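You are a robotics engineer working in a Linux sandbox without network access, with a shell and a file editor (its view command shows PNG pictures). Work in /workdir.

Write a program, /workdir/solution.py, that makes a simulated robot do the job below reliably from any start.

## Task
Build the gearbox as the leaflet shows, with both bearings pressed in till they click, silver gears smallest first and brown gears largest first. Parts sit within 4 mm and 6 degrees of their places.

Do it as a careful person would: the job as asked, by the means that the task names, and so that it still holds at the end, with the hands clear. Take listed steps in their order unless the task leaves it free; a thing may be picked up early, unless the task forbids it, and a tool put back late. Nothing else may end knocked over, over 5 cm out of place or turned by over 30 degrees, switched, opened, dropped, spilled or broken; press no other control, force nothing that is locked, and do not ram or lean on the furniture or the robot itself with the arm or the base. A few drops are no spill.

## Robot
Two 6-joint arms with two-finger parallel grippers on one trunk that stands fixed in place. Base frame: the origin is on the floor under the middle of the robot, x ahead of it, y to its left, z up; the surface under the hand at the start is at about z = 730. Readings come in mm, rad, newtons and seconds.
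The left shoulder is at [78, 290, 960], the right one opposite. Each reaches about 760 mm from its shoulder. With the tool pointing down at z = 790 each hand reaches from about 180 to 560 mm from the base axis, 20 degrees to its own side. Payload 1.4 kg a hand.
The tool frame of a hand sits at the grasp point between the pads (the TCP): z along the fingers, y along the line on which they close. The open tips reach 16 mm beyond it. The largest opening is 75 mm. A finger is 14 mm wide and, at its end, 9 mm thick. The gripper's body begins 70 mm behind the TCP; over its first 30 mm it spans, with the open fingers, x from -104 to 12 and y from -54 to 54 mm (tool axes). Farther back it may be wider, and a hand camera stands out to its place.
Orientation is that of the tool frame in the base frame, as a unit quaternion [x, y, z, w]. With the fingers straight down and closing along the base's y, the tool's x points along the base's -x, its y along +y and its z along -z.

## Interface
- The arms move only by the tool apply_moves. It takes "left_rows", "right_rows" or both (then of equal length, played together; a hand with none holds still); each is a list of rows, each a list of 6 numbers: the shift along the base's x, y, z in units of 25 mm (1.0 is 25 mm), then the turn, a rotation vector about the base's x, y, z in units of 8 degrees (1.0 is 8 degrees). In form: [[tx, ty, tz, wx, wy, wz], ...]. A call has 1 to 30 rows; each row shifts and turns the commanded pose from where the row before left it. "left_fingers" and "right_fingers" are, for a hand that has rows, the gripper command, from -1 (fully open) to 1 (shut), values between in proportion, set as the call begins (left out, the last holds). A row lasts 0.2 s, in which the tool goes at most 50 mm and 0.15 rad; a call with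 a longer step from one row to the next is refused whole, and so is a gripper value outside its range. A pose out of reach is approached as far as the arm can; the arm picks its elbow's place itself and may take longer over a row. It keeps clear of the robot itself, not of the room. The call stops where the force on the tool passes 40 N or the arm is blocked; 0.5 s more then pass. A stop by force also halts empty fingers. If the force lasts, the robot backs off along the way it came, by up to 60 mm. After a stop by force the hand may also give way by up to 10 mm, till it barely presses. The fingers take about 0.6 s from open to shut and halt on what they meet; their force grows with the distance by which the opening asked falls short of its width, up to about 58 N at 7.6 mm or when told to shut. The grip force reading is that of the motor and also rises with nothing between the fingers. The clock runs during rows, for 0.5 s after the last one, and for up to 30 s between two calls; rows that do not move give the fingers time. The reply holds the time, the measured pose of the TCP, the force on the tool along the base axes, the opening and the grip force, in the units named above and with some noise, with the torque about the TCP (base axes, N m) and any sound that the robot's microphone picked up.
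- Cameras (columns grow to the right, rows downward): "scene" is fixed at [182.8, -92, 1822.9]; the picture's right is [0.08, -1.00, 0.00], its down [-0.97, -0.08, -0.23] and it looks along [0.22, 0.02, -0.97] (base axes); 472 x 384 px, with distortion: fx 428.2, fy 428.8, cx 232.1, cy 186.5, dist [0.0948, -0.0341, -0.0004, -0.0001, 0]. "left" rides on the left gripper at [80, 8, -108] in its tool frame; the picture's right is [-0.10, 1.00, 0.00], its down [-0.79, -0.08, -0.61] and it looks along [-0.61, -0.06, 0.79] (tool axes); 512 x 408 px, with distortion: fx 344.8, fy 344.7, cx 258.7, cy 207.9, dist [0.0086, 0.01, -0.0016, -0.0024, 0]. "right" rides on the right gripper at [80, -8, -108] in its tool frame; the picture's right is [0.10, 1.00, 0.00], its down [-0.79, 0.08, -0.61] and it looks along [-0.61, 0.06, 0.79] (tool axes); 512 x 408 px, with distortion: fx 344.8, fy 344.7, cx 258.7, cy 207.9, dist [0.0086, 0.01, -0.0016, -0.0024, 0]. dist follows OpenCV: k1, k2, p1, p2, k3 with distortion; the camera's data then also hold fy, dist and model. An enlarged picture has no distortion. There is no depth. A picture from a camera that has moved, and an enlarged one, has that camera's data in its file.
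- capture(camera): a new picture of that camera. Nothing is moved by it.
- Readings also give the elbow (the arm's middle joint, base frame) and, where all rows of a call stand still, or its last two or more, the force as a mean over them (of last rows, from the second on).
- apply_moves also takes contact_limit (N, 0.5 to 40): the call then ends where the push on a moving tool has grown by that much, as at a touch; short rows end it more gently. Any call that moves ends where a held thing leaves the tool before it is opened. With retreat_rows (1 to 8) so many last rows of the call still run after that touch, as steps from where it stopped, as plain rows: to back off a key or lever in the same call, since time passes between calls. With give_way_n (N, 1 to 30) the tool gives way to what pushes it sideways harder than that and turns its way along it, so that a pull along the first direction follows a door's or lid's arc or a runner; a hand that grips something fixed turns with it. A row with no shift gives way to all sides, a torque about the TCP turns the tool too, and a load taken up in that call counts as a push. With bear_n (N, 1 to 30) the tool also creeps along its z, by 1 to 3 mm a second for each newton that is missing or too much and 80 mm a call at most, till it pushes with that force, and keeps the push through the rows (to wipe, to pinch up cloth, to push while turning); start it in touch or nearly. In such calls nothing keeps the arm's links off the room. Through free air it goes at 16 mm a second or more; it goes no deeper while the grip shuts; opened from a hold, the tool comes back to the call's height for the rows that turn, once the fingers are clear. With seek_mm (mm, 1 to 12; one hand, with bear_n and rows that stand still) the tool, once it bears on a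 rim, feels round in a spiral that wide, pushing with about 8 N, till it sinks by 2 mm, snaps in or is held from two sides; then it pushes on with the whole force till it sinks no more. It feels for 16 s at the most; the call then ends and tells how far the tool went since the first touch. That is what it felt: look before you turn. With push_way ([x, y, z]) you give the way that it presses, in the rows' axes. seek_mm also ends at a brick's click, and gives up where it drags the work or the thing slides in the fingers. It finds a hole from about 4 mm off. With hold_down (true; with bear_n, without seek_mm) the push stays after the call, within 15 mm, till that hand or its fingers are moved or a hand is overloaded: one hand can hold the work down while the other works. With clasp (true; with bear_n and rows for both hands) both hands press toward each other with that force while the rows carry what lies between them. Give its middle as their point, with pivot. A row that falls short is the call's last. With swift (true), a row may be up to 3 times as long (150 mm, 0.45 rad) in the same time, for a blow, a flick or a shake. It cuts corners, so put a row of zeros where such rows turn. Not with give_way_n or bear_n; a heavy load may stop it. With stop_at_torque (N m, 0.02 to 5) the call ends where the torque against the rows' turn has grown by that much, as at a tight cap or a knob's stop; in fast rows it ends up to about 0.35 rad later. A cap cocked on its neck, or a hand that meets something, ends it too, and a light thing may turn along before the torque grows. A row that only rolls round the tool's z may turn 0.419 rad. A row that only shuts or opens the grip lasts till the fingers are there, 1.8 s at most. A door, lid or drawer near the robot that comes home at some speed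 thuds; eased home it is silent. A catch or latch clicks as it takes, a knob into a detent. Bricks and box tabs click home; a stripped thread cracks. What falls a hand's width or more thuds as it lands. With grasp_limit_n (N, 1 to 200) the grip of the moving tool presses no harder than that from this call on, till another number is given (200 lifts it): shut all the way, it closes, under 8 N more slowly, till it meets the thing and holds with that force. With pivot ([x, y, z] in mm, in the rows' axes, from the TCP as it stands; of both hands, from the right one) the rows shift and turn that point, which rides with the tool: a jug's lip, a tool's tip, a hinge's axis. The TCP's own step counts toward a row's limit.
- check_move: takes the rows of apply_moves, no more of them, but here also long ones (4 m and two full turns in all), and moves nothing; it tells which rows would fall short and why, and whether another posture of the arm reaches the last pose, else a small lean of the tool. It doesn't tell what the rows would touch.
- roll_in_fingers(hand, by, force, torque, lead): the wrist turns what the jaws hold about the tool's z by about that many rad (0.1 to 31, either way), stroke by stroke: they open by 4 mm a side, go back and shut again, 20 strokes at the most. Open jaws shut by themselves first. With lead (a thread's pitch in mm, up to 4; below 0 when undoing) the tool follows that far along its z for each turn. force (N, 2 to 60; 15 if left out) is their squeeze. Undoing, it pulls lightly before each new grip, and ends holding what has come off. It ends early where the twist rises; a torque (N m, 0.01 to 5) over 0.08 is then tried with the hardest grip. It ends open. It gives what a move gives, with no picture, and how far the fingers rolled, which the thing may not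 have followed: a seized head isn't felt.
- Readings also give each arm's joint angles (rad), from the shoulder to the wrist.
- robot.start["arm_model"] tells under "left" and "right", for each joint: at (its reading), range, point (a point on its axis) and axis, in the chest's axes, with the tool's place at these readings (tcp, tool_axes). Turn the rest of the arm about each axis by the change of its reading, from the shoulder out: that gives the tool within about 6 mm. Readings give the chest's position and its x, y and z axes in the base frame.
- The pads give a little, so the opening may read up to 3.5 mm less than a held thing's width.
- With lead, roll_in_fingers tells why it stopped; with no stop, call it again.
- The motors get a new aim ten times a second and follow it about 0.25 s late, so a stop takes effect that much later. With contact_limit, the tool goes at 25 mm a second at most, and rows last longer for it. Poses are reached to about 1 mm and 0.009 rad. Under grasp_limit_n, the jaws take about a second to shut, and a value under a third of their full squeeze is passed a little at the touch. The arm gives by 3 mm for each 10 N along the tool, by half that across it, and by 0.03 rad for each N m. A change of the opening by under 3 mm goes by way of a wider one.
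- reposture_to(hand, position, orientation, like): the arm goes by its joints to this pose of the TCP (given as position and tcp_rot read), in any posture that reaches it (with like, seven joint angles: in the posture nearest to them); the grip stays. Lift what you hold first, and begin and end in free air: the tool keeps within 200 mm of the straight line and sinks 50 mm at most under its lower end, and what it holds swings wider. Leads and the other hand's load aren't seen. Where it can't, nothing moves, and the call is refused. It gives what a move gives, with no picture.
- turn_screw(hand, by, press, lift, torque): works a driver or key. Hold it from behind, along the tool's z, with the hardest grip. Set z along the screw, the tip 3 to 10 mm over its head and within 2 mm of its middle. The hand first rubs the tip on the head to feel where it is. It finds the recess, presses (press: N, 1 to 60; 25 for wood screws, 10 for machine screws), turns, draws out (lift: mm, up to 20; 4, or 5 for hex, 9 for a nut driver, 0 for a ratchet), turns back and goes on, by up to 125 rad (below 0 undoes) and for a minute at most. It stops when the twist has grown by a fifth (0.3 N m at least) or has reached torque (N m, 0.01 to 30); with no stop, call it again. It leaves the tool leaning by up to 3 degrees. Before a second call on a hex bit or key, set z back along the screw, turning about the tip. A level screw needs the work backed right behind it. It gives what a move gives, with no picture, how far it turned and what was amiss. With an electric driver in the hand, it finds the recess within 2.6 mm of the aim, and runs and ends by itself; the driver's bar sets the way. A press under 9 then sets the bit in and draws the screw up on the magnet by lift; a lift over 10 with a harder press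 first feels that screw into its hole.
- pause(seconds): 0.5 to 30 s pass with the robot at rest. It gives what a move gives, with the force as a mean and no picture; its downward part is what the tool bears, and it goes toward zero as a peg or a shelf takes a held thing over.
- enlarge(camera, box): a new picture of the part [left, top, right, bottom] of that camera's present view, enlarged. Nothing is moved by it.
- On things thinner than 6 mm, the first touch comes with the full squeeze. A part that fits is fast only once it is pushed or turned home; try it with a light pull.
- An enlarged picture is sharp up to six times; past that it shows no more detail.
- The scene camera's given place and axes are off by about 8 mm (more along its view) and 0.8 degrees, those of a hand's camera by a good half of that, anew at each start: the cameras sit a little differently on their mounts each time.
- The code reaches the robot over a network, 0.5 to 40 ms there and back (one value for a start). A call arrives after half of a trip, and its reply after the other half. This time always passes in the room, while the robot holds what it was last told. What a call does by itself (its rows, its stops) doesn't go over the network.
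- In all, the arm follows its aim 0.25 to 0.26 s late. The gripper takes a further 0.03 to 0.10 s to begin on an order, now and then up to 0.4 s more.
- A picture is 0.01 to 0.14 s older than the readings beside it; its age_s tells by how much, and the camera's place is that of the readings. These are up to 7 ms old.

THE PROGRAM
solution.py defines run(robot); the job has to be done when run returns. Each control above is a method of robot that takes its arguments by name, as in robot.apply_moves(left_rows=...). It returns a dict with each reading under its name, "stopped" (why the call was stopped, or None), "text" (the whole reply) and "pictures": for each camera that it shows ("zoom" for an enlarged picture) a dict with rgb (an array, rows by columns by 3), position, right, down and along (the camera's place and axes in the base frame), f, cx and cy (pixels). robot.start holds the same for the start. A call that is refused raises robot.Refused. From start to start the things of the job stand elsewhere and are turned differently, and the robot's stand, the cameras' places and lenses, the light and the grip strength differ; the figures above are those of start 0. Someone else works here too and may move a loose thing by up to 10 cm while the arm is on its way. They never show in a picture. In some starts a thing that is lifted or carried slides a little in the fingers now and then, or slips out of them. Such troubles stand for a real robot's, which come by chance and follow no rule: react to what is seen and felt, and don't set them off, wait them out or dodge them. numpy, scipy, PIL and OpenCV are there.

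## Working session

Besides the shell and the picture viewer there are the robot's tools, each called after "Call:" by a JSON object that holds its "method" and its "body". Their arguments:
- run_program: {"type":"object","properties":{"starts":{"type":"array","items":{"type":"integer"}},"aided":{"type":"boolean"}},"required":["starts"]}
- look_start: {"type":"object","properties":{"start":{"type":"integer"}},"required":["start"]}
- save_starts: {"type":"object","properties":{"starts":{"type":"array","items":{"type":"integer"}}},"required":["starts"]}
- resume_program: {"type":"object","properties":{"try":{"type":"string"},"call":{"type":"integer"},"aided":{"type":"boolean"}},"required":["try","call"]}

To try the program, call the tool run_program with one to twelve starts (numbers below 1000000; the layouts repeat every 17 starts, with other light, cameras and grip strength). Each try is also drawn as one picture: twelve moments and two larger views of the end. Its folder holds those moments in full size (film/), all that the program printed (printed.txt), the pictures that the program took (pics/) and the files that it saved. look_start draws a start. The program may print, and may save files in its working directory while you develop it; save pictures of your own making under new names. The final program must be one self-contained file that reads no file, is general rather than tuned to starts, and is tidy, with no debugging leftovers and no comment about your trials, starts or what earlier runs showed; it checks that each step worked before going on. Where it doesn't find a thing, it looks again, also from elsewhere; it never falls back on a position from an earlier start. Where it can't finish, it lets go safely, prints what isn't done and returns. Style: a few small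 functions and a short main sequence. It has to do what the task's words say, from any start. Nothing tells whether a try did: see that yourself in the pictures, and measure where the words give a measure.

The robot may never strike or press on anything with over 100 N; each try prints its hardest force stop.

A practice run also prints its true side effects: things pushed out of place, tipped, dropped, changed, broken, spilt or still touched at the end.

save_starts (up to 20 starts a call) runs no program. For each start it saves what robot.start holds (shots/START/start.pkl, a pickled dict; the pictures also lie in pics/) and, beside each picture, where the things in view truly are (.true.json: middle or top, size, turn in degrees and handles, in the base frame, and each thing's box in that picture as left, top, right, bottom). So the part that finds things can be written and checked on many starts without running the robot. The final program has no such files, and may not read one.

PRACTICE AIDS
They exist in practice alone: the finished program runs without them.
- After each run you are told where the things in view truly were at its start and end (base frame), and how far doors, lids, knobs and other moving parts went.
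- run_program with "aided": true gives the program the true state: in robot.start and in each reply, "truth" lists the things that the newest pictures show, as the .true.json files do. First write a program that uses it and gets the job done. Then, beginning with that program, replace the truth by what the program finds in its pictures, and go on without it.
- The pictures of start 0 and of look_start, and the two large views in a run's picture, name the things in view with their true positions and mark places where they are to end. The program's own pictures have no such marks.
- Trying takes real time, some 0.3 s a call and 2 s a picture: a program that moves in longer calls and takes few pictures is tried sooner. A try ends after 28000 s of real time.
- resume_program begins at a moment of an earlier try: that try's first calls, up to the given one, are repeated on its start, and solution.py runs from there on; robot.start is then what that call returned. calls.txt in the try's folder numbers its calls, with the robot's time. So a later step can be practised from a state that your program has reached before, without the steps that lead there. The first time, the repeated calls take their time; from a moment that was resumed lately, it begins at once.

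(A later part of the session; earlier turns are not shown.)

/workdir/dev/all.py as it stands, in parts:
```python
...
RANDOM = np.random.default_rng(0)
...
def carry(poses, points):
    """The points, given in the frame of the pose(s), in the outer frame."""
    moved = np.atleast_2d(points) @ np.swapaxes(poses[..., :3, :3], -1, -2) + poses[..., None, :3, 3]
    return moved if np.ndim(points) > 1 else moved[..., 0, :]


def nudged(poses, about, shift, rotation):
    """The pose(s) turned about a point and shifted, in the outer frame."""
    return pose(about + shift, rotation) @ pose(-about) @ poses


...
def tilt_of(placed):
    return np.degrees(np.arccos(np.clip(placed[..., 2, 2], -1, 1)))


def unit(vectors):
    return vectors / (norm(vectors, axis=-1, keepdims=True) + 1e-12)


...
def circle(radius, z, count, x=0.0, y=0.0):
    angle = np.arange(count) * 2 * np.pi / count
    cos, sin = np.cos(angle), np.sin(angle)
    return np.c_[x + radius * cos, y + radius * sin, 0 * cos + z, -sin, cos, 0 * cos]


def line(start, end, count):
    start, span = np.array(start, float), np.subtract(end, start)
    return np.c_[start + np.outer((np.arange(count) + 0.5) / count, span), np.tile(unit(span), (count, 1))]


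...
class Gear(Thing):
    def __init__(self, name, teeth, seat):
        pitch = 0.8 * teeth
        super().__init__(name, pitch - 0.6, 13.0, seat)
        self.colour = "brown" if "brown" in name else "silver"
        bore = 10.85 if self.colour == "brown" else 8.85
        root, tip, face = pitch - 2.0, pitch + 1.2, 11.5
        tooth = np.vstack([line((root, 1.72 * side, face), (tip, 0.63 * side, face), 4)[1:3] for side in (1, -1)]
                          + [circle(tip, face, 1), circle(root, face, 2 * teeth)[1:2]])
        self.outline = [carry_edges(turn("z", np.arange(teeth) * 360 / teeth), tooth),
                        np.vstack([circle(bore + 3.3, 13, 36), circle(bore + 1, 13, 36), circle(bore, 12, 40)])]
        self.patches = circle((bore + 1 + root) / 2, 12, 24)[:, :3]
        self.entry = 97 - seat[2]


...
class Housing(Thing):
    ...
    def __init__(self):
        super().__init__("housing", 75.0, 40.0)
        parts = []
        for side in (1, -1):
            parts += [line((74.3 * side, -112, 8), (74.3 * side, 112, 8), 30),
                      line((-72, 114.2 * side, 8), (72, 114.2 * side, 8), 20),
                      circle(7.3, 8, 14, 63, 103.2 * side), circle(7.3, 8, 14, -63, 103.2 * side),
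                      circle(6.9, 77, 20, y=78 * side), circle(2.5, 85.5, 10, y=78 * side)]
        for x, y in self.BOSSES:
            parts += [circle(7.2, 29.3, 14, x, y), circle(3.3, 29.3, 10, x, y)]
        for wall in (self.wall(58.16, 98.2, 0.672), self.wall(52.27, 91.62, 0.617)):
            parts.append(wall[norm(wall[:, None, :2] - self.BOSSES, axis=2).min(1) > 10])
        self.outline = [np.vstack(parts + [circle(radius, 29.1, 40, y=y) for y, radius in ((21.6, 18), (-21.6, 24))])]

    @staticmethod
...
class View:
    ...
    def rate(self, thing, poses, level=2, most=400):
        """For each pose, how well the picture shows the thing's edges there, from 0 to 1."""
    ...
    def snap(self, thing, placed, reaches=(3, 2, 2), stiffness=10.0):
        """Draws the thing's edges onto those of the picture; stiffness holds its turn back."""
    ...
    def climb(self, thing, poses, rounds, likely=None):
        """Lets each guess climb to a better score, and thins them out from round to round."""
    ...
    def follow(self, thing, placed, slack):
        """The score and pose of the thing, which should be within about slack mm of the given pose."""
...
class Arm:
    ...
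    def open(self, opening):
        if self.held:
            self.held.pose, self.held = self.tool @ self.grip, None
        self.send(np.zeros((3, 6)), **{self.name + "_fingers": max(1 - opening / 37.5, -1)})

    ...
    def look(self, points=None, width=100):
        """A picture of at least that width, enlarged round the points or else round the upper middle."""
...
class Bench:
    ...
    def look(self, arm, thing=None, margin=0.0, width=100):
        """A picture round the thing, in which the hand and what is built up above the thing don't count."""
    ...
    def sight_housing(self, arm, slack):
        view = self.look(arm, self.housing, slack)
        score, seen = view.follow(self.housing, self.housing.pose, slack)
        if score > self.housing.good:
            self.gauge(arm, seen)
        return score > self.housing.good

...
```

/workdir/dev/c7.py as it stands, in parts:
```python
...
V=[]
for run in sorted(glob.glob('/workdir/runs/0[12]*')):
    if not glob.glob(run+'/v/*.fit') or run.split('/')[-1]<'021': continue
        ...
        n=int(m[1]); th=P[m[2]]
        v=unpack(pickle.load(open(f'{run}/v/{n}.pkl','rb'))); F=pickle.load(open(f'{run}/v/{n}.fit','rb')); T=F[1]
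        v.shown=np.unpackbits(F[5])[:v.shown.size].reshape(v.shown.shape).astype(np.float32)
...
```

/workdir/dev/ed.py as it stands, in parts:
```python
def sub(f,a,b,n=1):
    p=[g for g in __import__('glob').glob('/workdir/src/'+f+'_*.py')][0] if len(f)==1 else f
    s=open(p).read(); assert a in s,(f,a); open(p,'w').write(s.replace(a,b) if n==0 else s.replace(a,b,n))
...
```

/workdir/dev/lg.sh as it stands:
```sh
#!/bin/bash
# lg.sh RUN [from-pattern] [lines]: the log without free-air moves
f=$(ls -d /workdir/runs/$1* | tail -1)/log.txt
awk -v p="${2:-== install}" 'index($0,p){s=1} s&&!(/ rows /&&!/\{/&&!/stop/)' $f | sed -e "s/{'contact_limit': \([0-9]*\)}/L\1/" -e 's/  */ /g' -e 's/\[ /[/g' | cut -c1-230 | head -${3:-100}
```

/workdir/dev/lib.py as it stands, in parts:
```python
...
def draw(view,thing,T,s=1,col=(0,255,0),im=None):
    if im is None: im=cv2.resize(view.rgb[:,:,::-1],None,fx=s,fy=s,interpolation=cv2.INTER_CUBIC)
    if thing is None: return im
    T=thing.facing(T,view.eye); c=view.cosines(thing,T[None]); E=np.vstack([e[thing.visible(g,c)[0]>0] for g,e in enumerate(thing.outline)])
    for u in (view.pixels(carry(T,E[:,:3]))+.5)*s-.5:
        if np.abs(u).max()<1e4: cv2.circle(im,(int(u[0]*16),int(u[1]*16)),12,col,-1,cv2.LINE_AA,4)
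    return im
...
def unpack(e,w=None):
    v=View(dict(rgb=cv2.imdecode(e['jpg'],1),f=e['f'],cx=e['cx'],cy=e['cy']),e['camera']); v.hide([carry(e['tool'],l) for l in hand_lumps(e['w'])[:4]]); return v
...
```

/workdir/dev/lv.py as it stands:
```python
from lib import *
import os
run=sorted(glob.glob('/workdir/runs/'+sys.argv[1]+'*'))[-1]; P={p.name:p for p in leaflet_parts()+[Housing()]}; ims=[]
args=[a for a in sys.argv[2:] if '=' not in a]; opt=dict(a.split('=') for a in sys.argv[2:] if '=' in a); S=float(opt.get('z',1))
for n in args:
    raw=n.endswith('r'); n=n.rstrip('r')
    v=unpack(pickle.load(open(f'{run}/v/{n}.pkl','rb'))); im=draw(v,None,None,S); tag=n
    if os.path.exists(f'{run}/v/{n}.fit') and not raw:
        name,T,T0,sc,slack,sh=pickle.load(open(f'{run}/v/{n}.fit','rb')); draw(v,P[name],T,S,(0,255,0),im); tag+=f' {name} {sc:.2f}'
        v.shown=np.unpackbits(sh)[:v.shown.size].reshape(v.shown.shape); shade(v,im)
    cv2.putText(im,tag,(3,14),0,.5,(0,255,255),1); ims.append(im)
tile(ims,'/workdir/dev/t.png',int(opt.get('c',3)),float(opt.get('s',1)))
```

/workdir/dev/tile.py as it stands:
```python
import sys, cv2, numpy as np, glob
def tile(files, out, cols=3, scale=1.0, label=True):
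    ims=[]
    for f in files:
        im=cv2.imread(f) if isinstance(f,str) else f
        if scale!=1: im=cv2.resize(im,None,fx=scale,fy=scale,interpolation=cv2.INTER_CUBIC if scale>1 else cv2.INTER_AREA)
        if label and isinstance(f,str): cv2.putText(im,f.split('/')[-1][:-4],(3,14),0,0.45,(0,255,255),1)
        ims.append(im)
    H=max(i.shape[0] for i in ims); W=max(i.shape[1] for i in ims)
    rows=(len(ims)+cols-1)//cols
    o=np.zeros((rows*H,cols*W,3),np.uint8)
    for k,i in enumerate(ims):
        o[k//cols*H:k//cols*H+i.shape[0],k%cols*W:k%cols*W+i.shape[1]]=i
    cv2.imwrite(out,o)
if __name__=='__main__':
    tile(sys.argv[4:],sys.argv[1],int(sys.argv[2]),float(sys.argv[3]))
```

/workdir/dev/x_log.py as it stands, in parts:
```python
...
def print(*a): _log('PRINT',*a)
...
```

View /workdir/dev/t.png

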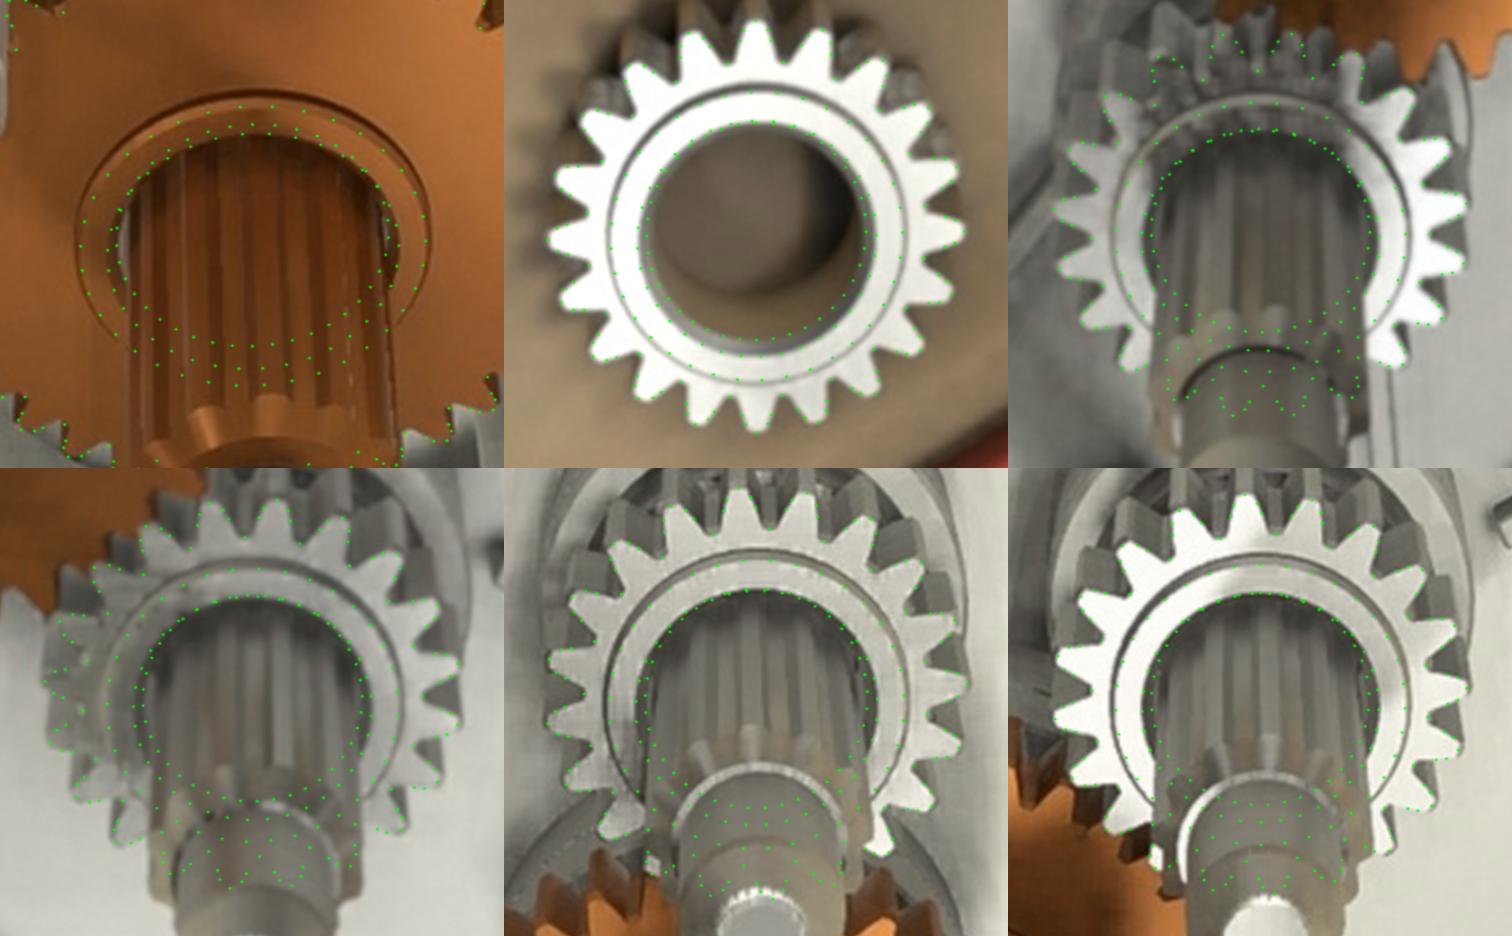

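```bash
cd /workdir/dev && cat ed.py && python3 - <<'E'
from ed import *
sub('b','bore = 10.85 if self.colour == "brown" else 8.85','bore = 11.0 if self.colour == "brown" else 8.85')
sub('b','root, tip, face = pitch - 2.0, pitch + 1.2, 11.5','root, tip, face = pitch - 2.3, pitch + 0.75, 11.5')
sub('b','line((root, 1.72 * side, face), (tip, 0.63 * side, face), 4)','line((root, 1.75 * side, face), (tip, 0.66 * side, face), 4)')
sub('b','circle(bore + 3.3, 13, 36), circle(bore + 1, 13, 36), circle(bore, 12, 40)','circle(bore + 2.85, 12.7, 36), circle(bore + 0.7, 12.9, 36), circle(bore, 11.2, 40)')
E
cd ..; dev/lg.sh 021_start13 "== pick brown shaft" 100
```

```text
def sub(f,a,b,n=1):
    p=[g for g in __import__('glob').glob('/workdir/src/'+f+'_*.py')][0] if len(f)==1 else f
    s=open(p).read(); assert a in s,(f,a); open(p,'w').write(s.replace(a,b) if n==0 else s.replace(a,b,n))
def func(f,name,new):
    """replace a whole function/method"""
    import re
    p=[g for g in __import__('glob').glob('/workdir/src/'+f+'_*.py')][0]; s=open(p).read()
    m=re.search(r'^( *)def '+name+r'\(',s,re.M); ind=m[1]
    e=re.search(r'\n+(?= {0,%d}\S)'%len(ind),s[m.end():]); end=m.end()+e.start() if e else len(s.rstrip('\n'))
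    if new.strip(): s=s[:m.start()]+new.strip('\n')+s[end:]
    else: s=s[:m.start()].rstrip('\n')+s[end:]
    open(p,'w').write(s)
 341.0 == pick brown shaft calls 247
 341.0 plan brown shaft cost 9.6 left slant 50 off 2 pitch 50 head -33 at [676.7 82.3 767.8]
 349.0 l rows 3 [0. 0. 0. 0. 0. 0.] {'left_fingers': 0.08799999999999997} -> [649.3 95. 858. ] F [1.8 0.2 1. ] w 34.3 s0.00 
 349.0 see#103 brown shaft 0.38 c1.0 [673.1 76.9 764.6] d [-3.5 -5.4 -3.3] tilt 1.6
 349.0 plan brown shaft cost 8.6 left slant 50 off 2 pitch 48 head -27 at [673.1 76.9 768. ]
 351.9 see#105 brown shaft 0.42 c1.0 [672.9 72.9 769.2] d [-0.3 -4. 1.2] tilt 0.8
 355.3 l rows 8 [11.9 -10.6 -31.3 -0.1 0.8 0.1] L14 -> [665.2 79.2 831. ] F [-5.4 1.8 0.7] w 34.3 s0.10 
 355.3 see#106 brown shaft 0.73 c1.0 [673. 72.4 769.8] d [0.2 -0.6 0.6] tilt 0.3
 356.2 l rows 1 [0.2 -1.8 -0.1 -0.2 -0.4 -0.3] L14 -> [665.9 78.6 830. ] F [-6.4 2. 0.9] w 34.3 s0.11 
 356.2 see#107 brown shaft 0.72 c1.0 [672.8 72.8 768.4] d [-0.3 0.4 -1.4] tilt 0.3
 356.2 steer off 1.09
 359.2 l rows 11 [-0.6 -0.9 -46. 0. -0. 0. ] L14 -> [660.7 77.8 783.5] F [1. -0.2 1.5] w 34.3 s0.00 
 359.2 see#108 brown shaft 0.71 c1.0 [673.4 71.5 768.8] d [0.6 -1.3 0.4] tilt 0.2
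 360.1 l rows 1 [2.7 -0.5 0.7 0. 0. 0. ] L14 -> [666.1 77.6 784.2] F [-4.7 1. 1.7] w 34.3 s0.06 
 360.1 see#109 brown shaft 0.72 c1.0 [672.1 71.3 768.6] d [-1.3 -0.2 -0.2] tilt 0.3
 362.0 l rows 5 [0. 0. 0. 0. 0. 0.] {'left_fingers': 1} -> [666.1 77.6 784. ] F [-2.5 0.8 2.8] w 19.1 s0.06 
 366.1 == deliver left brown shaft calls 267
 366.1 see#110 brown shaft 0.67 c1.0 [664.1 74.2 884. ] d [0.3 0.5 0.2] tilt 2.0
 366.1 hold brown shaft [2.7 0.5 15.1] slant 49.8 side -0.9 w 19.1
 366.1 == place left brown shaft calls 268
 372.6 see#111 housing 0.35 c1.0 [431.9 -43.2 751.5] d [11.4 12.8 1.5] tilt 5.9
 377.9 l rows 17 [45.4 8.8 -56.7 0.6 1.9 0.8] L14 -> [415.1 -75.1 843.2] F [-1.1 0.1 -1.1] w 19.1 s0.40 
 377.9 see#112 brown shaft 0.66 c1.0 [423.7 -75.9 829.2] d [-0.2 -0. 0. ] tilt 1.2
 377.9 hold brown shaft [2.9 0.5 14.9] slant 49.4 side -0.9 w 19.1
 377.9 see#113 housing 0.30 c1.0 [423.4 -62.3 751. ] d [2.8 -6.3 1. ] tilt 1.4
 377.9 see#114 housing 0.39 c1.0 [426.7 -62.6 749.5] d [6.2 -6.6 -0.5] tilt 1.4
 377.9 PRINT Trying again: lost sight of the housing.
 382.7 == deliver left brown shaft calls 279
 382.7 == set_down left calls 279
 392.0 see#115 housing 0.69 c1.0 [430. -57.1 749.6] d [9.5 -1.1 -0.4] tilt 1.3
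 392.0 err [64.7 211.6 109.3] tilt 59.2
 396.0 l rows 30 [82.9 173.1 -112.7 30.6 41.3 -36.8] L14 -> [500.7 118.5 867.1] F [2.6 -1.6 -2.8] w 19.4 s1.02 
 399.8 l rows 30 [76. 146.3 -132.3 25.5 35.5 -31.7] L8 -> [513. 136. 852.4] F [-1.4 0.1 -0.7] w 19.4 s1.02 
 403.3 l rows 3 [0. 0. 0. 0. 0. 0.] {'left_fingers': 0.08799999999999997} -> [511.9 137.6 854.9] F [-1.7 0.1 1.4] w 34.4 s1.01 heard: thud
 406.0 == pick brown shaft calls 292
 406.0 plan brown shaft cost 4.4 right slant 25 off 3 pitch 57 head -23 at [514.4 148.6 839.2]
 424.4 r rows 3 [0. 0. 0. 0. 0. 0.] {'right_fingers': 0.08799999999999997} -> [513.5 128.9 885.4] F [-1.9 -1.3 0.2] w 33.8 s0.32 
 424.4 see#116 brown shaft 0.22 c0.2 [503.6 123.7 842. ] d [-10.8 -24.9 2.8] tilt 75.1
 424.4 PRINT Trying again: the brown shaft is not where it should be.
 424.4 == survey
 436.7 see#118 brown shaft 0.72 c1.0 [571.2 114.6 746.4] d [-1.1 0.8 2. ] tilt 93.9
 436.7 map brown shaft [571 115 746] 0.72; large brown gear [595 -12 737] 0.78; small silver gear [312 1 735] 0.91; medium brown gear [643 270 733] 0.78; medium silver gear [713 -233 729] 0.77; small brown gear [515 -126 731] 0.81
 436.7 == pick brown shaft calls 305
 436.7 plan brown shaft cost 30.0 left slant 120 off 2 pitch 29 head -64 at [571.2 114.6 746.4]
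 444.7 l rows 3 [0. 0. 0. 0. 0. 0.] {'left_fingers': 0.08799999999999997} -> [544.2 137.6 858.2] F [0.1 -0.8 1.6] w 34.4 s0.00 
 444.7 see#119 brown shaft 0.77 c1.0 [561. 113.3 746.4] d [-10.3 -1.3 -0.1] tilt 93.6
 444.7 plan brown shaft cost 29.6 left slant 110 off 1 pitch 22 head -64 at [561. 113.3 742.1]
 448.3 see#121 brown shaft 0.78 c1.0 [563.1 115.3 742.9] d [2.1 2.1 0.8] tilt 93.1
 453.8 l rows 19 [21.6 -0.1 -80.5 0.6 0.5 2. ] L14 -> [553.2 112.1 784.5] F [-4.4 1.2 1.6] w 34.4 s0.04 
 453.8 see#122 brown shaft 0.73 c1.0 [559.9 113.2 742.4] d [-3.2 -2.1 -0.5] tilt 93.3
 454.8 l rows 1 [3.6 -1.1 -0.8 -0.3 -0.8 0.1] L14 -> [558.3 111.4 783.6] F [-5. 1.9 0.5] w 34.4 s0.08 
 454.8 see#123 brown shaft 0.72 c1.0 [560.7 113.7 742.9] d [0.8 0.5 0.4] tilt 93.3
 454.8 steer off 1.03
 456.8 l rows 6 [0.9 -0.2 -25.9 -0. 0. -0. ] L14 -> [557.8 110.6 758.9] F [-2.9 1.6 0.3] w 34.4 s0.02 
 456.8 see#124 brown shaft 0.74 c1.0 [560.1 114.6 742.6] d [-0.6 0.9 -0.2] tilt 96.4
 458.8 l rows 5 [0. 0. 0. 0. 0. 0.] {'left_fingers': 1} -> [560.5 111.9 759.5] F [2.2 -1.6 3.4] w 19.1 s0.04 
 462.9 == deliver left brown shaft calls 323
 462.9 see#125 brown shaft 0.70 c0.9 [562.4 117.6 855.1] d [-0.4 0.9 -0.1] tilt 96.2
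 462.9 hold brown shaft [4.1 0.1 18.8] slant 113.0 side -0.6 w 19.1
 462.9 == set_down left calls 324
 473.3 see#126 housing 0.01 c1.0 [416.9 -59.2 735.6] d [-3.6 -3.2 -14.4] tilt 3.2
 481.0 l rows 21 [13.9 4.1 -93.1 -3.6 3.1 0.3] L14 -> [531.5 284. 786.2] F [-5.5 0.2 -1.5] w 19.1 s0.68 
 485.6 l rows 10 [0.9 -3.5 -42.4 -0.3 0.3 -1. ] L8 -> [531. 282.9 756.7] F [2.7 -0.3 3.2] w 19.2 s0.67 STOP the force on the tool changed by
 488.9 l rows 3 [0. 0. 0. 0. 0. 0.] {'left_fingers': 0.08799999999999997} -> [531.9 281.1 755.5] F [-4.2 -0.1 0.9] w 34.3 s0.66 
 493.9 == pick brown shaft calls 336
 493.9 plan brown shaft cost 59.4 left slant -100 off 1 pitch 12 head -78 at [531.2 282. 742. ]
 508.8 l rows 3 [0. 0. 0. 0. 0. 0.] {'left_fingers': 0.08799999999999997} -> [514.6 280.5 861. ] F [4.3 -1.5 -0.3] w 34.3 s0.00 
 508.8 see#127 brown shaft 0.74 c0.9 [527.9 286. 738.3] d [-3.3 4. -3.6] tilt 93.1
 508.8 plan brown shaft cost 56.7 left slant -100 off 1 pitch 14 head -78 at [527.9 286. 742.3]
 512.1 see#129 brown shaft 0.77 c0.9 [525.9 287.1 742.8] d [-2. 1.1 0.5] tilt 93.9
 518.4 l rows 18 [11.9 12.2 -78.7 -0.8 -0.5 0.4] L14 -> [525.2 292.9 781.6] F [-2. 0. 2.4] w 34.3 s0.00 
 518.4 see#130 brown shaft 0.75 c0.8 [525.1 285.1 741.2] d [-0.8 -2. -1.6] tilt 94.2
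 519.3 l rows 1 [-3.3 -1.9 0. -0.3 0.4 0.1] L14 -> [523.9 292.7 779.2] F [2.3 -0.4 -0.2] w 34.3 s0.00 
 519.3 see#131 brown shaft 0.78 c0.8 [525.2 283.9 742.2] d [0.1 -1.2 0.9] tilt 94.4
 520.4 l rows 1 [-1.8 -1.7 0. -0.3 0.1 0.1] L14 -> [521.2 289.5 776.7] F [-0.3 0.2 -0.3] w 34.3 s0.00 
 520.4 see#132 brown shaft 0.77 c0.7 [523.9 285. 743.7] d [-1.3 1.1 1.6] tilt 94.3
 520.4 steer off 1.53
 522.9 l rows 5 [1.1 -1.1 -18.6 0. -0. -0. ] L14 -> [521.9 288.1 760.1] F [1. 1.1 0.7] w 34.3 s0.00 
 522.9 see#133 brown shaft 0.75 c0.5 [523.2 282.8 741.3] d [-0.6 -2.2 -2.4] tilt 93.7
 525.0 l rows 5 [0. 0. 0. 0. 0. 0.] {'left_fingers': 1} -> [526.1 289.6 765.8] F [-2.2 1.5 6.6] w 0.0 s0.00 
 529.1 == deliver left brown shaft calls 357
 529.1 PRINT Trying again: the brown shaft is not where it should be.
 533.9 l rows 3 [0. 0. 0. 0. 0. 0.] {'left_fingers': 0.08799999999999997} -> [521.4 286.5 876.7] F [0.7 -0.7 -1.8] w 34.0 s0.00 
 533.9 == survey
 537.3 see#135 brown shaft 0.71 c1.0 [538.2 290.4 751.2] d [-0.5 0. 0.8] tilt 94.7
 537.3 map brown shaft [538 290 751] 0.71; large brown gear [595 -12 737] 0.78; small silver gear [312 1 735] 0.91; medium brown gear [636 275 741] 0.78; medium silver gear [713 -233 729] 0.77; small brown gear [515 -126 731] 0.81
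 537.3 == pick brown shaft calls 363
 537.3 plan brown shaft cost 57.6 left slant -100 off 1 pitch 15 head -74 at [538.2 290.4 751.2]
 544.9 l rows 3 [0. 0. 0. 0. 0. 0.] {'left_fingers': 0.08799999999999997} -> [517.9 285.1 863.3] F [1.3 -0.4 -0.2] w 34.0 s0.00 
 544.9 see#136 brown shaft 0.77 c0.9 [540.3 290.2 741.1] d [2.1 -0.2 -10.1] tilt 93.7
 544.9 plan brown shaft cost 57.7 left slant -120 off 2 pitch 33 head -65 at [540.3 290.2 741.9]
 548.6 see#138 brown shaft 0.73 c0.8 [538.9 289. 743.5] d [-1.4 -1.2 1.6] tilt 93.8
 555.5 l rows 21 [10.8 35.7 -83.8 0. 0.3 0.3] L14 -> [535. 288.9 778.4] F [-3.3 0.7 0.6] w 34.0 s0.03 
 555.5 see#139 brown shaft 0.75 c0.5 [538. 287.6 741.4] d [-0.9 -1.4 -2.1] tilt 93.2
 556.5 l rows 1 [-0.3 -2.8 -0. 0.1 0.2 -0.9] L14 -> [534.2 287.3 776.5] F [2.2 -0.9 0.3] w 34.0 s0.02 
 556.5 see#140 brown shaft 0.76 c0.5 [538.4 284.6 742.2] d [0.4 -3. 0.8] tilt 93.9
 556.5 PRINT Trying again: the brown shaft is not where it should be.
 562.0 == survey
 566.1 see#142 brown shaft 0.71 c1.0 [537.2 289. 751.8] d [-0.3 0. 0.2] tilt 95.1
 566.1 map brown shaft [537 289 752] 0.71; large brown gear [595 -12 737] 0.78; small silver gear [312 1 735] 0.91; medium brown gear [634 277 741] 0.78; medium silver gear [713 -233 729] 0.77; small brown gear [515 -126 731] 0.81
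```

```bash
cd /workdir && awk '$1>=366 && $1<=404' runs/021_start13/log.txt | sed -e 's/  */ /g' | cut -c1-200; python3 dev/lv.py 021_start13 111 113 115 126 113r 126r z=1 c=3
```

```text
 366.1 l rows 1 [-6.1 3.1 11.6 -0. -0. 0. ] -> [659. 78.4 898.2] F [ 6.3 -1.5 -2. ] w 19.1 s0.38 
 366.1 == deliver left brown shaft calls 267
 366.1 see#110 brown shaft 0.67 c1.0 [664.1 74.2 884. ] d [0.3 0.5 0.2] tilt 2.0
 366.1 hold brown shaft [ 2.7 0.5 15.1] slant 49.8 side -0.9 w 19.1
 366.1 == place left brown shaft calls 268
 372.6 l rows 22 [-288.4 -164. -4.5 -0.5 -2. 35.7] -> [369.6 -87.6 894.1] F [ 0.8 -2.4 -1.6] w 19.1 s0.46 
 372.6 see#111 housing 0.35 c1.0 [431.9 -43.2 751.5] d [11.4 12.8 1.5] tilt 5.9
 377.9 l rows 17 [ 45.4 8.8 -56.7 0.6 1.9 0.8] {'contact_limit': 14} -> [415.1 -75.1 843.2] F [-1.1 0.1 -1.1] w 19.1 s0.40 
 377.9 see#112 brown shaft 0.66 c1.0 [423.7 -75.9 829.2] d [-0.2 -0. 0. ] tilt 1.2
 377.9 hold brown shaft [ 2.9 0.5 14.9] slant 49.4 side -0.9 w 19.1
 377.9 see#113 housing 0.30 c1.0 [423.4 -62.3 751. ] d [ 2.8 -6.3 1. ] tilt 1.4
 377.9 see#114 housing 0.39 c1.0 [426.7 -62.6 749.5] d [ 6.2 -6.6 -0.5] tilt 1.4
 377.9 PRINT Trying again: lost sight of the housing.
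 382.0 l rows 7 [ 0. 0. 51.4 0. -0. -0. ] -> [417.5 -79. 890.1] F [-0.3 0.4 -3.5] w 19.1 s0.40 
 382.7 l rows 1 [-2.8 -0.5 4.6 0. 0. 0. ] -> [415.1 -78.9 893.8] F [-0.2 -0.3 -3. ] w 19.1 s0.40 
 382.7 == deliver left brown shaft calls 279
 382.7 == set_down left calls 279
 389.5 l rows 26 [118.9 320.4 -22.9 76.9 81.6 -74.1] -> [505.2 79.7 886.7] F [-2.9 2.1 -1.6] w 19.4 s1.02 
 392.0 l rows 21 [ 27.7 162.5 -15.7 31.7 43.7 -38.7] -> [507. 89.7 884.5] F [-1.1 0.6 -0.6] w 19.4 s1.12 
 392.0 see#115 housing 0.69 c1.0 [430. -57.1 749.6] d [ 9.5 -1.1 -0.4] tilt 1.3
 392.0 err [ 64.7 211.6 109.3] tilt 59.2
 396.0 l rows 30 [ 82.9 173.1 -112.7 30.6 41.3 -36.8] {'contact_limit': 14} -> [500.7 118.5 867.1] F [ 2.6 -1.6 -2.8] w 19.4 s1.02 
 399.8 l rows 30 [ 76. 146.3 -132.3 25.5 35.5 -31.7] {'contact_limit': 8} -> [513. 136. 852.4] F [-1.4 0.1 -0.7] w 19.4 s1.02 
 403.3 l rows 3 [0. 0. 0. 0. 0. 0.] {'left_fingers': 0.08799999999999997} -> [511.9 137.6 854.9] F [-1.7 0.1 1.4] w 34.4 s1.01 heard: thud
```

View /workdir/dev/t.png

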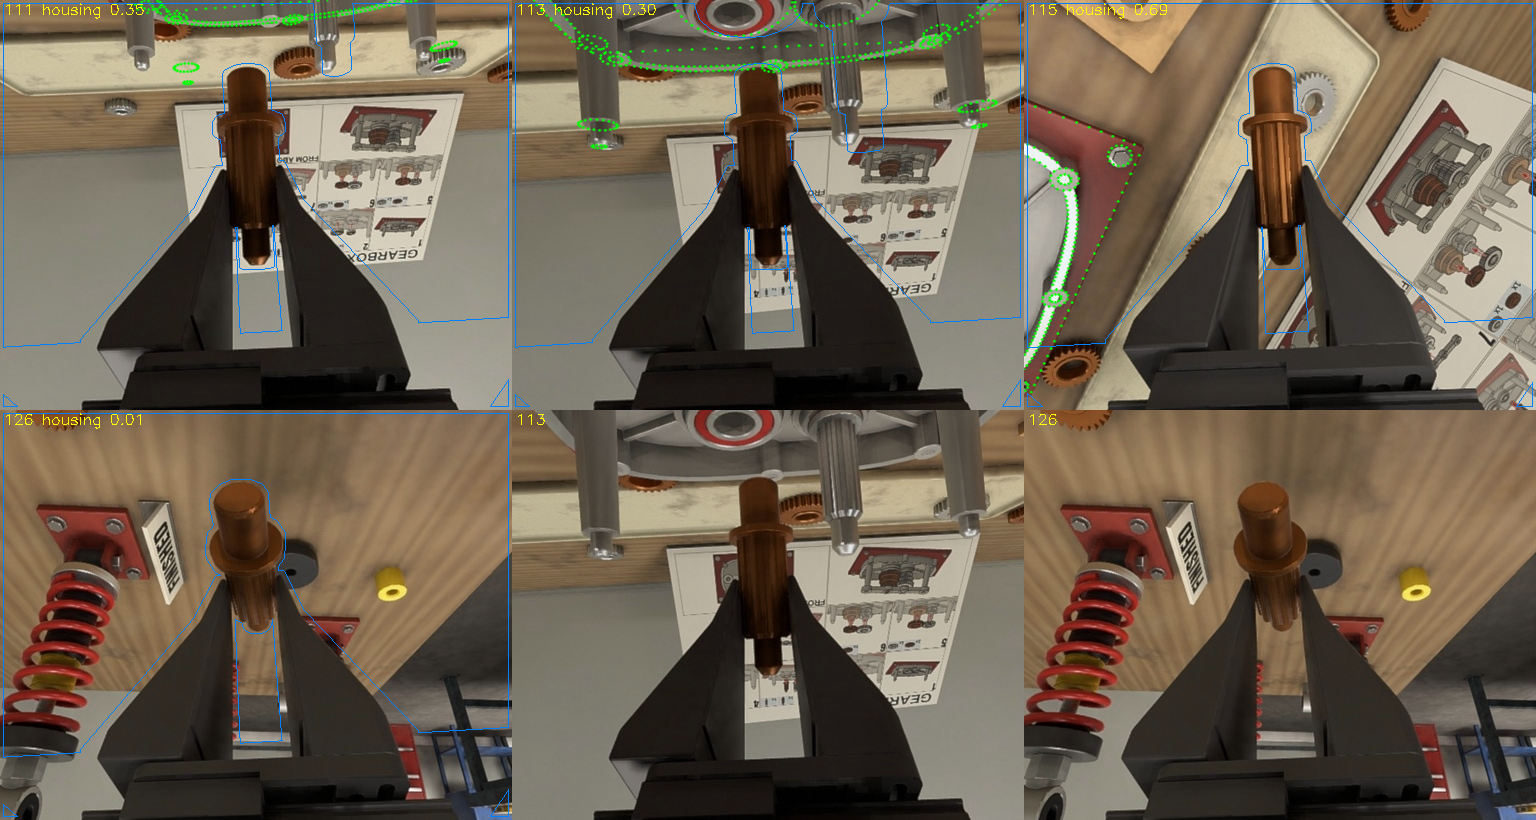

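```bash
cd /workdir/dev && python3 - <<'E'
from ed import *
sub('b','''        self.outline = [np.vstack(parts + [circle(radius, 29.1, 40, y=y) for y, radius in ((21.6, 18), (-21.6, 24))])]
''','''        self.edges = np.vstack(parts + [circle(radius, 29.1, 40, y=y) for y, radius in ((21.6, 18), (-21.6, 24))])
        self.outline = [self.edges]

    def seen_from(self, eye):
        """Leaves out the edges that the wall hides from this eye, and adds the flanks of the posts."""
        eye, points = carry(inv(self.pose), eye), self.edges[:, :3]
        shares = (np.arange(13, 30, 4)[:, None] - points[:, 2]) / (eye[2] - points[:, 2])
        x, y, _ = np.moveaxis(points + shares[..., None] * (eye - points), -1, 0)
        hidden = (points[:, 2] < 20) & (abs(x / (58 - 0.0665 * y)) ** 3 + abs(y / 98) ** 3 < 1).any(0)
        flanks = []
        for foot in np.array([(0, -78, 0), (0, 78, 0)]):
            across = unit(np.cross(eye - foot, (0, 0, 1)))
            flanks += [line(foot + across * radius + (0, 0, low), foot + across * radius + (0, 0, high), count)
                       for radius, low, high, count in ((7, 30, 76, 24), (-7, 30, 76, 24), (4, 78, 84, 4), (-4, 78, 84, 4))]
        self.outline = [np.vstack([self.edges[~hidden]] + flanks)]
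''')
sub('e','''        view = self.look(arm, self.housing, slack)
''','''        view = self.look(arm, self.housing, slack)
        self.housing.seen_from(view.eye)
''')
E
cat > c8.py <<'E'
from lib import *
run=sorted(glob.glob('/workdir/runs/'+sys.argv[1]+'*'))[-1]; H=Housing(); ims=[]
for n in sys.argv[2:]:
    v=unpack(pickle.load(open(f'{run}/v/{n}.pkl','rb'))); name,T,T0,sc,slack,sh=pickle.load(open(f'{run}/v/{n}.fit','rb'))
    sh=np.unpackbits(sh)[:v.shown.size].reshape(v.shown.shape).astype(np.float32)
    v.shown=sh; f=v.field*sh[...,None]; v.levels=[np.dstack([cv2.GaussianBlur(f[...,:2],(0,0),b),sh]) for b in(3,1.5,.3)]
    H.pose=T0; H.seen_from(v.eye); R=[v.follow(H,T0,15) for k in range(5)]
    print(n,'old %.2f'%sc,*['| %.2f %s %.1f'%(s,np.round(carry(T,(0,0,30))-carry(T0,(0,0,30)),1),tilt_of(T)) for s,T in R])
    im=draw(v,H,max(R,key=lambda r:r[0])[1],1.3); cv2.putText(im,n,(3,14),0,.5,(0,255,255),1); ims.append(im)
tile(ims,'t.png',3,.8)
E
grep -B4 "lost sight" ../runs/021_start13/log.txt | grep -o "see#[0-9]* housing ...." | tr '\n' ' '; python3 c8.py 021_start13 111 113 115
```

```text
see#113 housing 0.30 see#114 housing 0.39 see#162 housing 0.20 see#163 housing 0.38 see#175 housing 0.28 see#176 housing 0.37 see#189 housing 0.38 see#190 housing 0.41 see#201 housing 0.31 see#202 housing 0.28 see#223 housing 0.32 see#224 housing 0.29 111 old 0.35 | 0.63 [ 3.6 -5.9  2. ] 1.9 | 0.61 [ 3.6 -5.9  2. ] 1.9 | 0.55 [ 3.5 -6.   2.3] 1.7 | 0.40 [15.4 -8.4 -2.3] 1.2 | 0.50 [ 3.6 -5.9  2. ] 1.9
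113 old 0.30 | 0.49 [ 6.5 -6.6 -0.1] 1.1 | 0.48 [ 6.4 -6.6 -0. ] 1.0 | 0.39 [ 8.4 -6.2 -0.7] 3.6 | 0.53 [ 6.5 -6.6 -0.2] 1.1 | 0.50 [ 6.4 -6.6 -0. ] 1.0
115 old 0.69 | 0.60 [ 9.9 -1.5 -4.1] 2.3 | 0.51 [ 9.7 -1.1 -0.3] 1.4 | 0.58 [ 9.7 -1.2 -0.3] 1.4 | 0.53 [ 9.7 -1.1 -0.3] 1.4 | 0.61 [ 9.7 -1.2 -0.3] 1.4
```

```bash
cd /workdir/dev && python3 c8.py 021_start13 111 113 162 175 189 201 223 115 
```

```text
111 old 0.35 | 0.63 [ 3.6 -5.9  2. ] 1.9 | 0.61 [ 3.6 -5.9  2. ] 1.9 | 0.55 [ 3.5 -6.   2.3] 1.7 | 0.40 [15.4 -8.4 -2.3] 1.2 | 0.50 [ 3.6 -5.9  2. ] 1.9
113 old 0.30 | 0.49 [ 6.5 -6.6 -0.1] 1.1 | 0.48 [ 6.4 -6.6 -0. ] 1.0 | 0.39 [ 8.4 -6.2 -0.7] 3.6 | 0.53 [ 6.5 -6.6 -0.2] 1.1 | 0.50 [ 6.4 -6.6 -0. ] 1.0
162 old 0.20 | 0.47 [  2.3 -16.4   6.5] 2.8 | 0.43 [  5.8 -14.8   7.4] 2.1 | 0.53 [  1.7 -15.9   7.3] 2.3 | 0.38 [ 10.2 -18.1   8.9] 2.8 | 0.44 [ -3.2 -15.4   7.3] 2.9
175 old 0.28 | 0.35 [ 8.3 -0.3  8.3] 6.1 | 0.62 [17.1 -1.8  2.7] 5.7 | 0.40 [24.3 -6.9 14.2] 7.9 | 0.51 [16.1 -1.9  1.8] 6.3 | 0.32 [  6.5 -14.9   6.4] 4.4
189 old 0.38 | 0.30 [14.3  1.4  4.7] 2.4 | 0.38 [-14.4   7.6  10.1] 5.0 | 0.46 [ 9.  -2.2  1.1] 6.1 | 0.33 [11.  -5.1  4.8] 4.6 | 0.35 [-5.1 10.   7.2] 6.0
201 old 0.31 | 0.29 [12.5 -1.7  6.2] 3.4 | 0.44 [19.5  1.5  2.7] 5.7 | 0.40 [11.  -2.5  5.7] 5.1 | 0.35 [11.7 -2.4  5.2] 5.4 | 0.61 [17.5 -2.5  4.4] 5.6
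223 old 0.32 | 0.38 [14.4 -8.9  2.9] 5.9 | 0.26 [ 10.7 -10.9   7.1] 4.1 | 0.41 [10.  -2.4 17.6] 8.4 | 0.61 [16.5 -3.7  1.3] 5.9 | 0.29 [18.1  9.1  1.1] 5.6
115 old 0.69 | 0.54 [ 9.9 -1.5 -4.1] 2.3 | 0.57 [ 9.7 -1.2 -0.3] 1.4 | 0.60 [ 9.7 -1.1 -0.3] 1.4 | 0.64 [ 9.7 -1.2 -0.3] 1.4 | 0.63 [ 9.7 -1.1 -0.3] 1.4
```

View /workdir/dev/t.png

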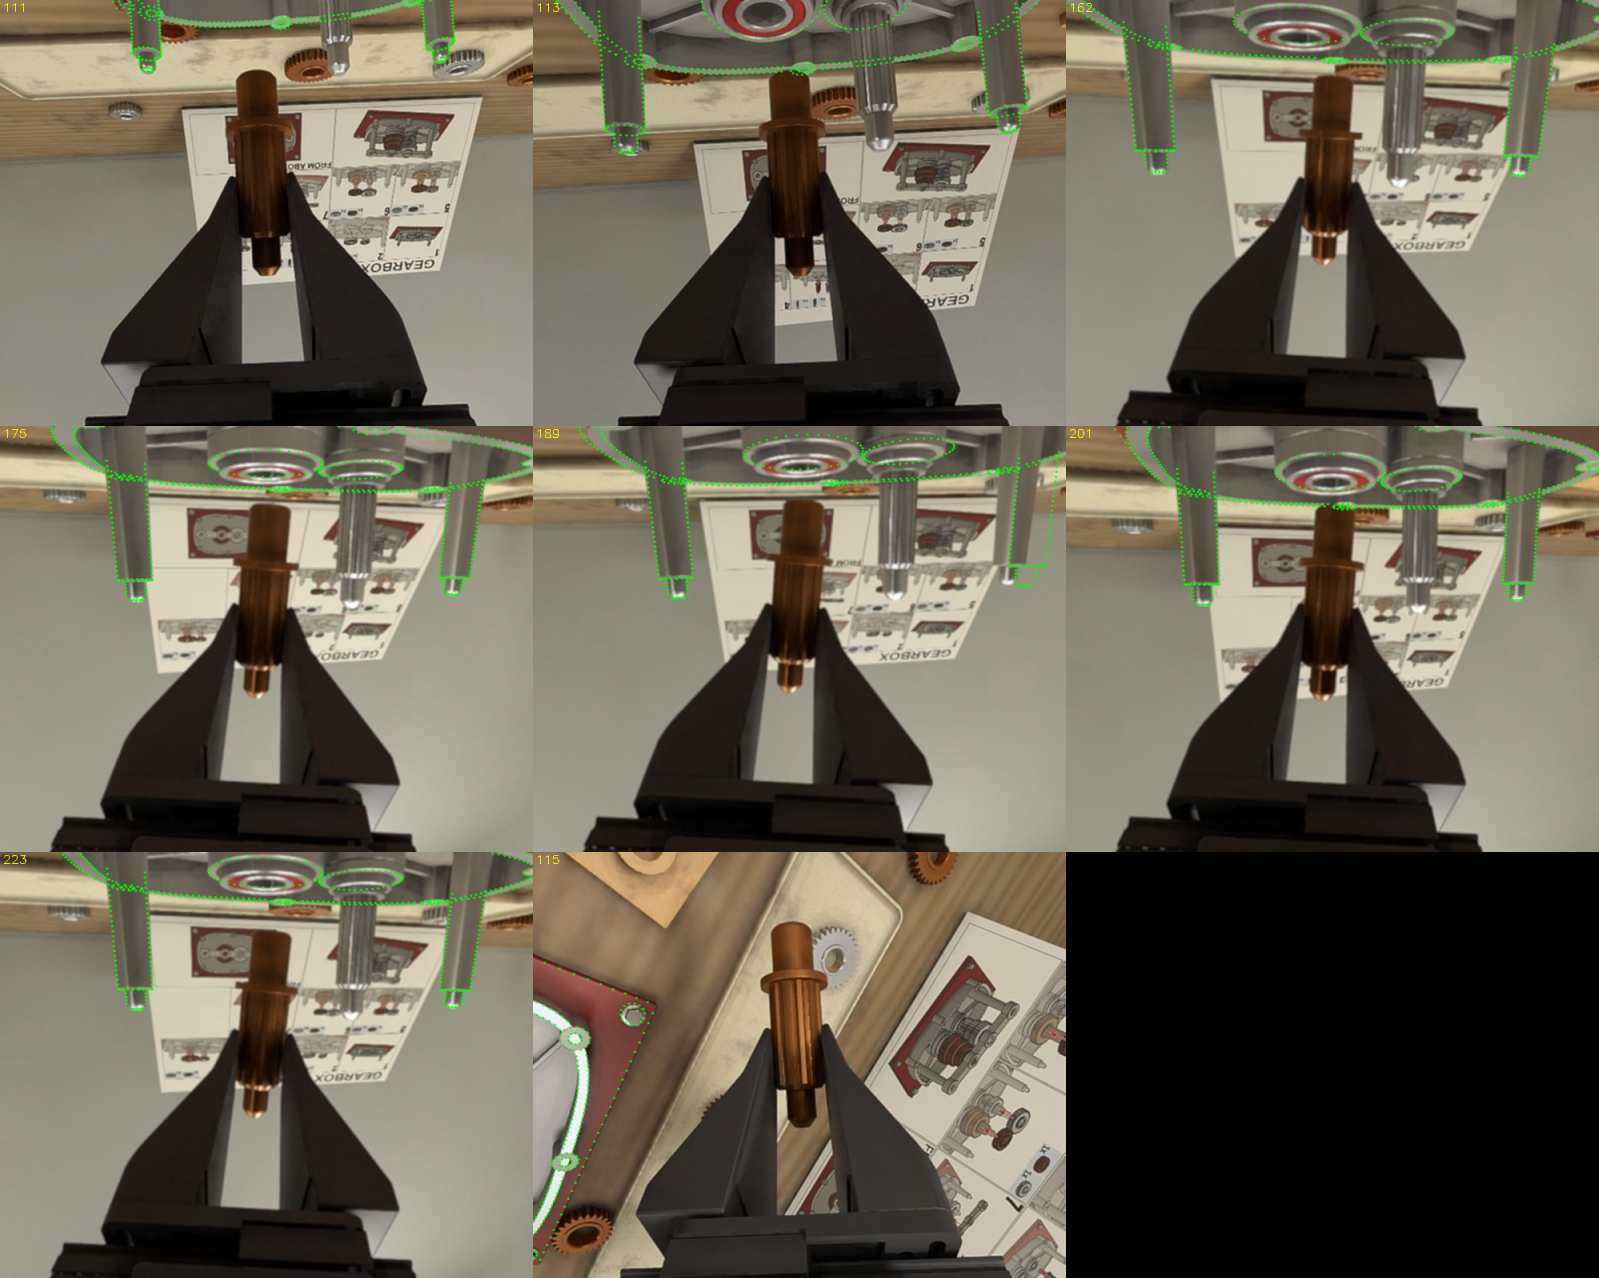

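```bash
cd /workdir/dev && cat > c9.py <<'E'
from lib import *
run=sorted(glob.glob('/workdir/runs/021_start13*'))[-1]; H=Housing(); V=[]
def remask(v,sh):
    sh=np.unpackbits(sh)[:v.shown.size].reshape(v.shown.shape).astype(np.float32)
    v.shown=sh; f=v.field*sh[...,None]; v.levels=[np.dstack([cv2.GaussianBlur(f[...,:2],(0,0),b),sh]) for b in(3,1.5,.3)]
for n in (111,113,162,175,189,201,223,115,161,174,188,200,222):
    v=unpack(pickle.load(open(f'{run}/v/{n}.pkl','rb'))); name,T,T0,sc,slack,sh=pickle.load(open(f'{run}/v/{n}.fit','rb'))
    if name=='housing': remask(v,sh); V.append((n,v,T0))
def guesses(thing,placed,slack,count,rot):
    spread=RANDOM.normal(size=(count,6))*RANDOM.random((count,1))**.5
    return nudged(placed,carry(placed,thing.middle),.7*slack*spread[:,:3],rot*spread[:,3:])
def A(v,th,T0): return v.follow(th,T0,15)[1]
def mkB(k,reaches,count=5000,climb=None,slack=18,rot=4):
    def B(v,th,T0):
        P=guesses(th,T0,slack,count,rot); P=P[np.argsort(-v.rate(th,P,0,100))]
        P=v.climb(th,P[:climb[0]],climb[1]) if climb else P
        F=np.array([v.snap(th,g,reaches) for g in P[:k]]); b=F[v.rate(th,F,2,2000).argmax()]
        return v.snap(th,b,(5,3,2,2))
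    return B
M=dict(A=A,B1=mkB(12,(16,12,8,5,3)),B2=mkB(12,(10,8,5,3),climb=(60,((0,10,20,30),(0,6,20,12)))),B3=mkB(8,(16,12,8,6,4,3),climb=(40,((0,8,20,20),(0,5,20,8)))),B4=mkB(20,(24,16,10,6,3)))
S={}
for name,f in M.items():
    t=time.time()
    for n,v,T0 in V:
        H.pose=T0; H.seen_from(v.eye); S[name,n]=[v.rate(H,f(v,H,T0)[None],2,2000)[0] for k in range(5)]
    print(name,'%.2f s'%((time.time()-t)/5/len(V)))
for n,v,T0 in V:
    best=max(max(S[m,n]) for m in M); print(n,'%.2f'%best,[sum(s>best-.03 for s in S[m,n]) for m in M],'next %.2f'%max([s for m in M for s in S[m,n] if s<best-.03]+[0]))
E
python3 c9.py
```

```text
A 0.16 s
B1 0.39 s
B2 0.29 s
B3 0.30 s
B4 0.69 s
111 0.59 [np.int64(5), np.int64(5), np.int64(4), np.int64(5), np.int64(5)] next 0.44
113 0.50 [np.int64(4), np.int64(2), np.int64(5), np.int64(4), np.int64(5)] next 0.41
162 0.54 [np.int64(2), np.int64(2), np.int64(2), np.int64(5), np.int64(4)] next 0.46
175 0.62 [np.int64(1), np.int64(1), np.int64(1), np.int64(3), np.int64(3)] next 0.53
189 0.54 [np.int64(0), np.int64(0), np.int64(0), np.int64(1), np.int64(0)] next 0.46
201 0.61 [np.int64(2), np.int64(3), np.int64(5), np.int64(4), np.int64(4)] next 0.46
223 0.59 [np.int64(0), np.int64(0), np.int64(2), np.int64(1), np.int64(4)] next 0.55
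115 0.59 [np.int64(5), np.int64(5), np.int64(5), np.int64(5), np.int64(5)] next 0.00
```

```bash
cd /workdir/dev && python3 - <<'E'
s=open('c9.py').read()
s=s.replace("for b in(3,1.5,.3)]","for b in(3,1.5,.3,7)]")
i=s.index("M=dict("); j=s.index("S={}")
s=s[:i]+'''
def rate3(v,th,P,most):
    L=v.levels; v.levels=[L[3]]; r=v.rate(th,P,0,most); v.levels=L; return r
def climb3(v,th,P,r):
    L=v.levels; v.levels=[L[3]]; r=v.climb(th,P,r); v.levels=L; return r
def mkC(k,reaches,count,c1,c2,slack=20,rot=4):
    def B(v,th,T0):
        P=guesses(th,T0,slack,count,rot); P=P[np.argsort(-rate3(v,th,P,150))][:c1[0]]
        P=climb3(v,th,P,c1[1]); P=v.climb(th,P,c2) if c2 else P
        F=np.array([v.snap(th,g,reaches) for g in P[:k]]); b=F[v.rate(th,F,2,2000).argmax()]
        return v.snap(th,b,(5,3,2,2))
    return B
def mkD(gens,k,reaches,n=1500,slack=20,rot=4):
    def B(v,th,T0):
        X=RANDOM.normal(size=(n*2,6))*np.r_[[.6*slack]*3,[rot*.8]*3]; c=carry(T0,th.middle)
        for g in range(gens):
            P=nudged(T0,c,X[:,:3],X[:,3:]); s=rate3(v,th,P,150) if g<gens/2 else v.rate(th,P,0,200)
            E=X[np.argsort(-s)[:60]]; a,b,d=RANDOM.integers(0,60,(3,n))
            X=np.vstack([E,E[a]+(E[b]-E[d])*RANDOM.random((n,1))*.7+RANDOM.normal(size=(n,6))*np.r_[[.5]*3,[.2]*3]])
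        P=nudged(T0,c,E[:k,:3],E[:k,3:])
        F=np.array([v.snap(th,g,reaches) for g in P]); b=F[v.rate(th,F,2,2000).argmax()]
        return v.snap(th,b,(5,3,2,2))
    return B
M=dict(C1=mkC(8,(16,12,8,6,4,3),5000,(60,((0,14,20,30),(0,10,20,20))),((0,6,20,8),)),C2=mkC(16,(16,12,8,6,4,3),5000,(60,((0,14,20,30),(0,10,20,16))),None),
 D1=mkD(6,6,(10,6,4,3)),D2=mkD(10,4,(10,6,4,3),800),B5=mkB(16,(24,18,12,8,6,4,3),climb=(40,((0,8,20,20),(0,5,20,16)))))
'''+s[j:]
s=s.replace("[sum(s>best-.03 for s in S[m,n]) for m in M]","[int(sum(s>best-.03 for s in S[m,n])) for m in M]")
open('c9.py','w').write(s)
E
python3 c9.py
```

```text
C1 0.31 s
C2 0.49 s
D1 0.27 s
D2 0.22 s
B5 0.75 s
111 0.59 [1, 1, 1, 1, 5] next 0.53
113 0.50 [3, 5, 2, 3, 5] next 0.37
162 0.54 [1, 1, 2, 0, 5] next 0.45
175 0.62 [0, 0, 0, 0, 4] next 0.48
189 0.67 [0, 0, 0, 1, 0] next 0.54
201 0.61 [1, 2, 0, 0, 5] next 0.43
223 0.59 [1, 1, 0, 1, 3] next 0.45
115 0.59 [5, 5, 5, 5, 5] next 0.00
```

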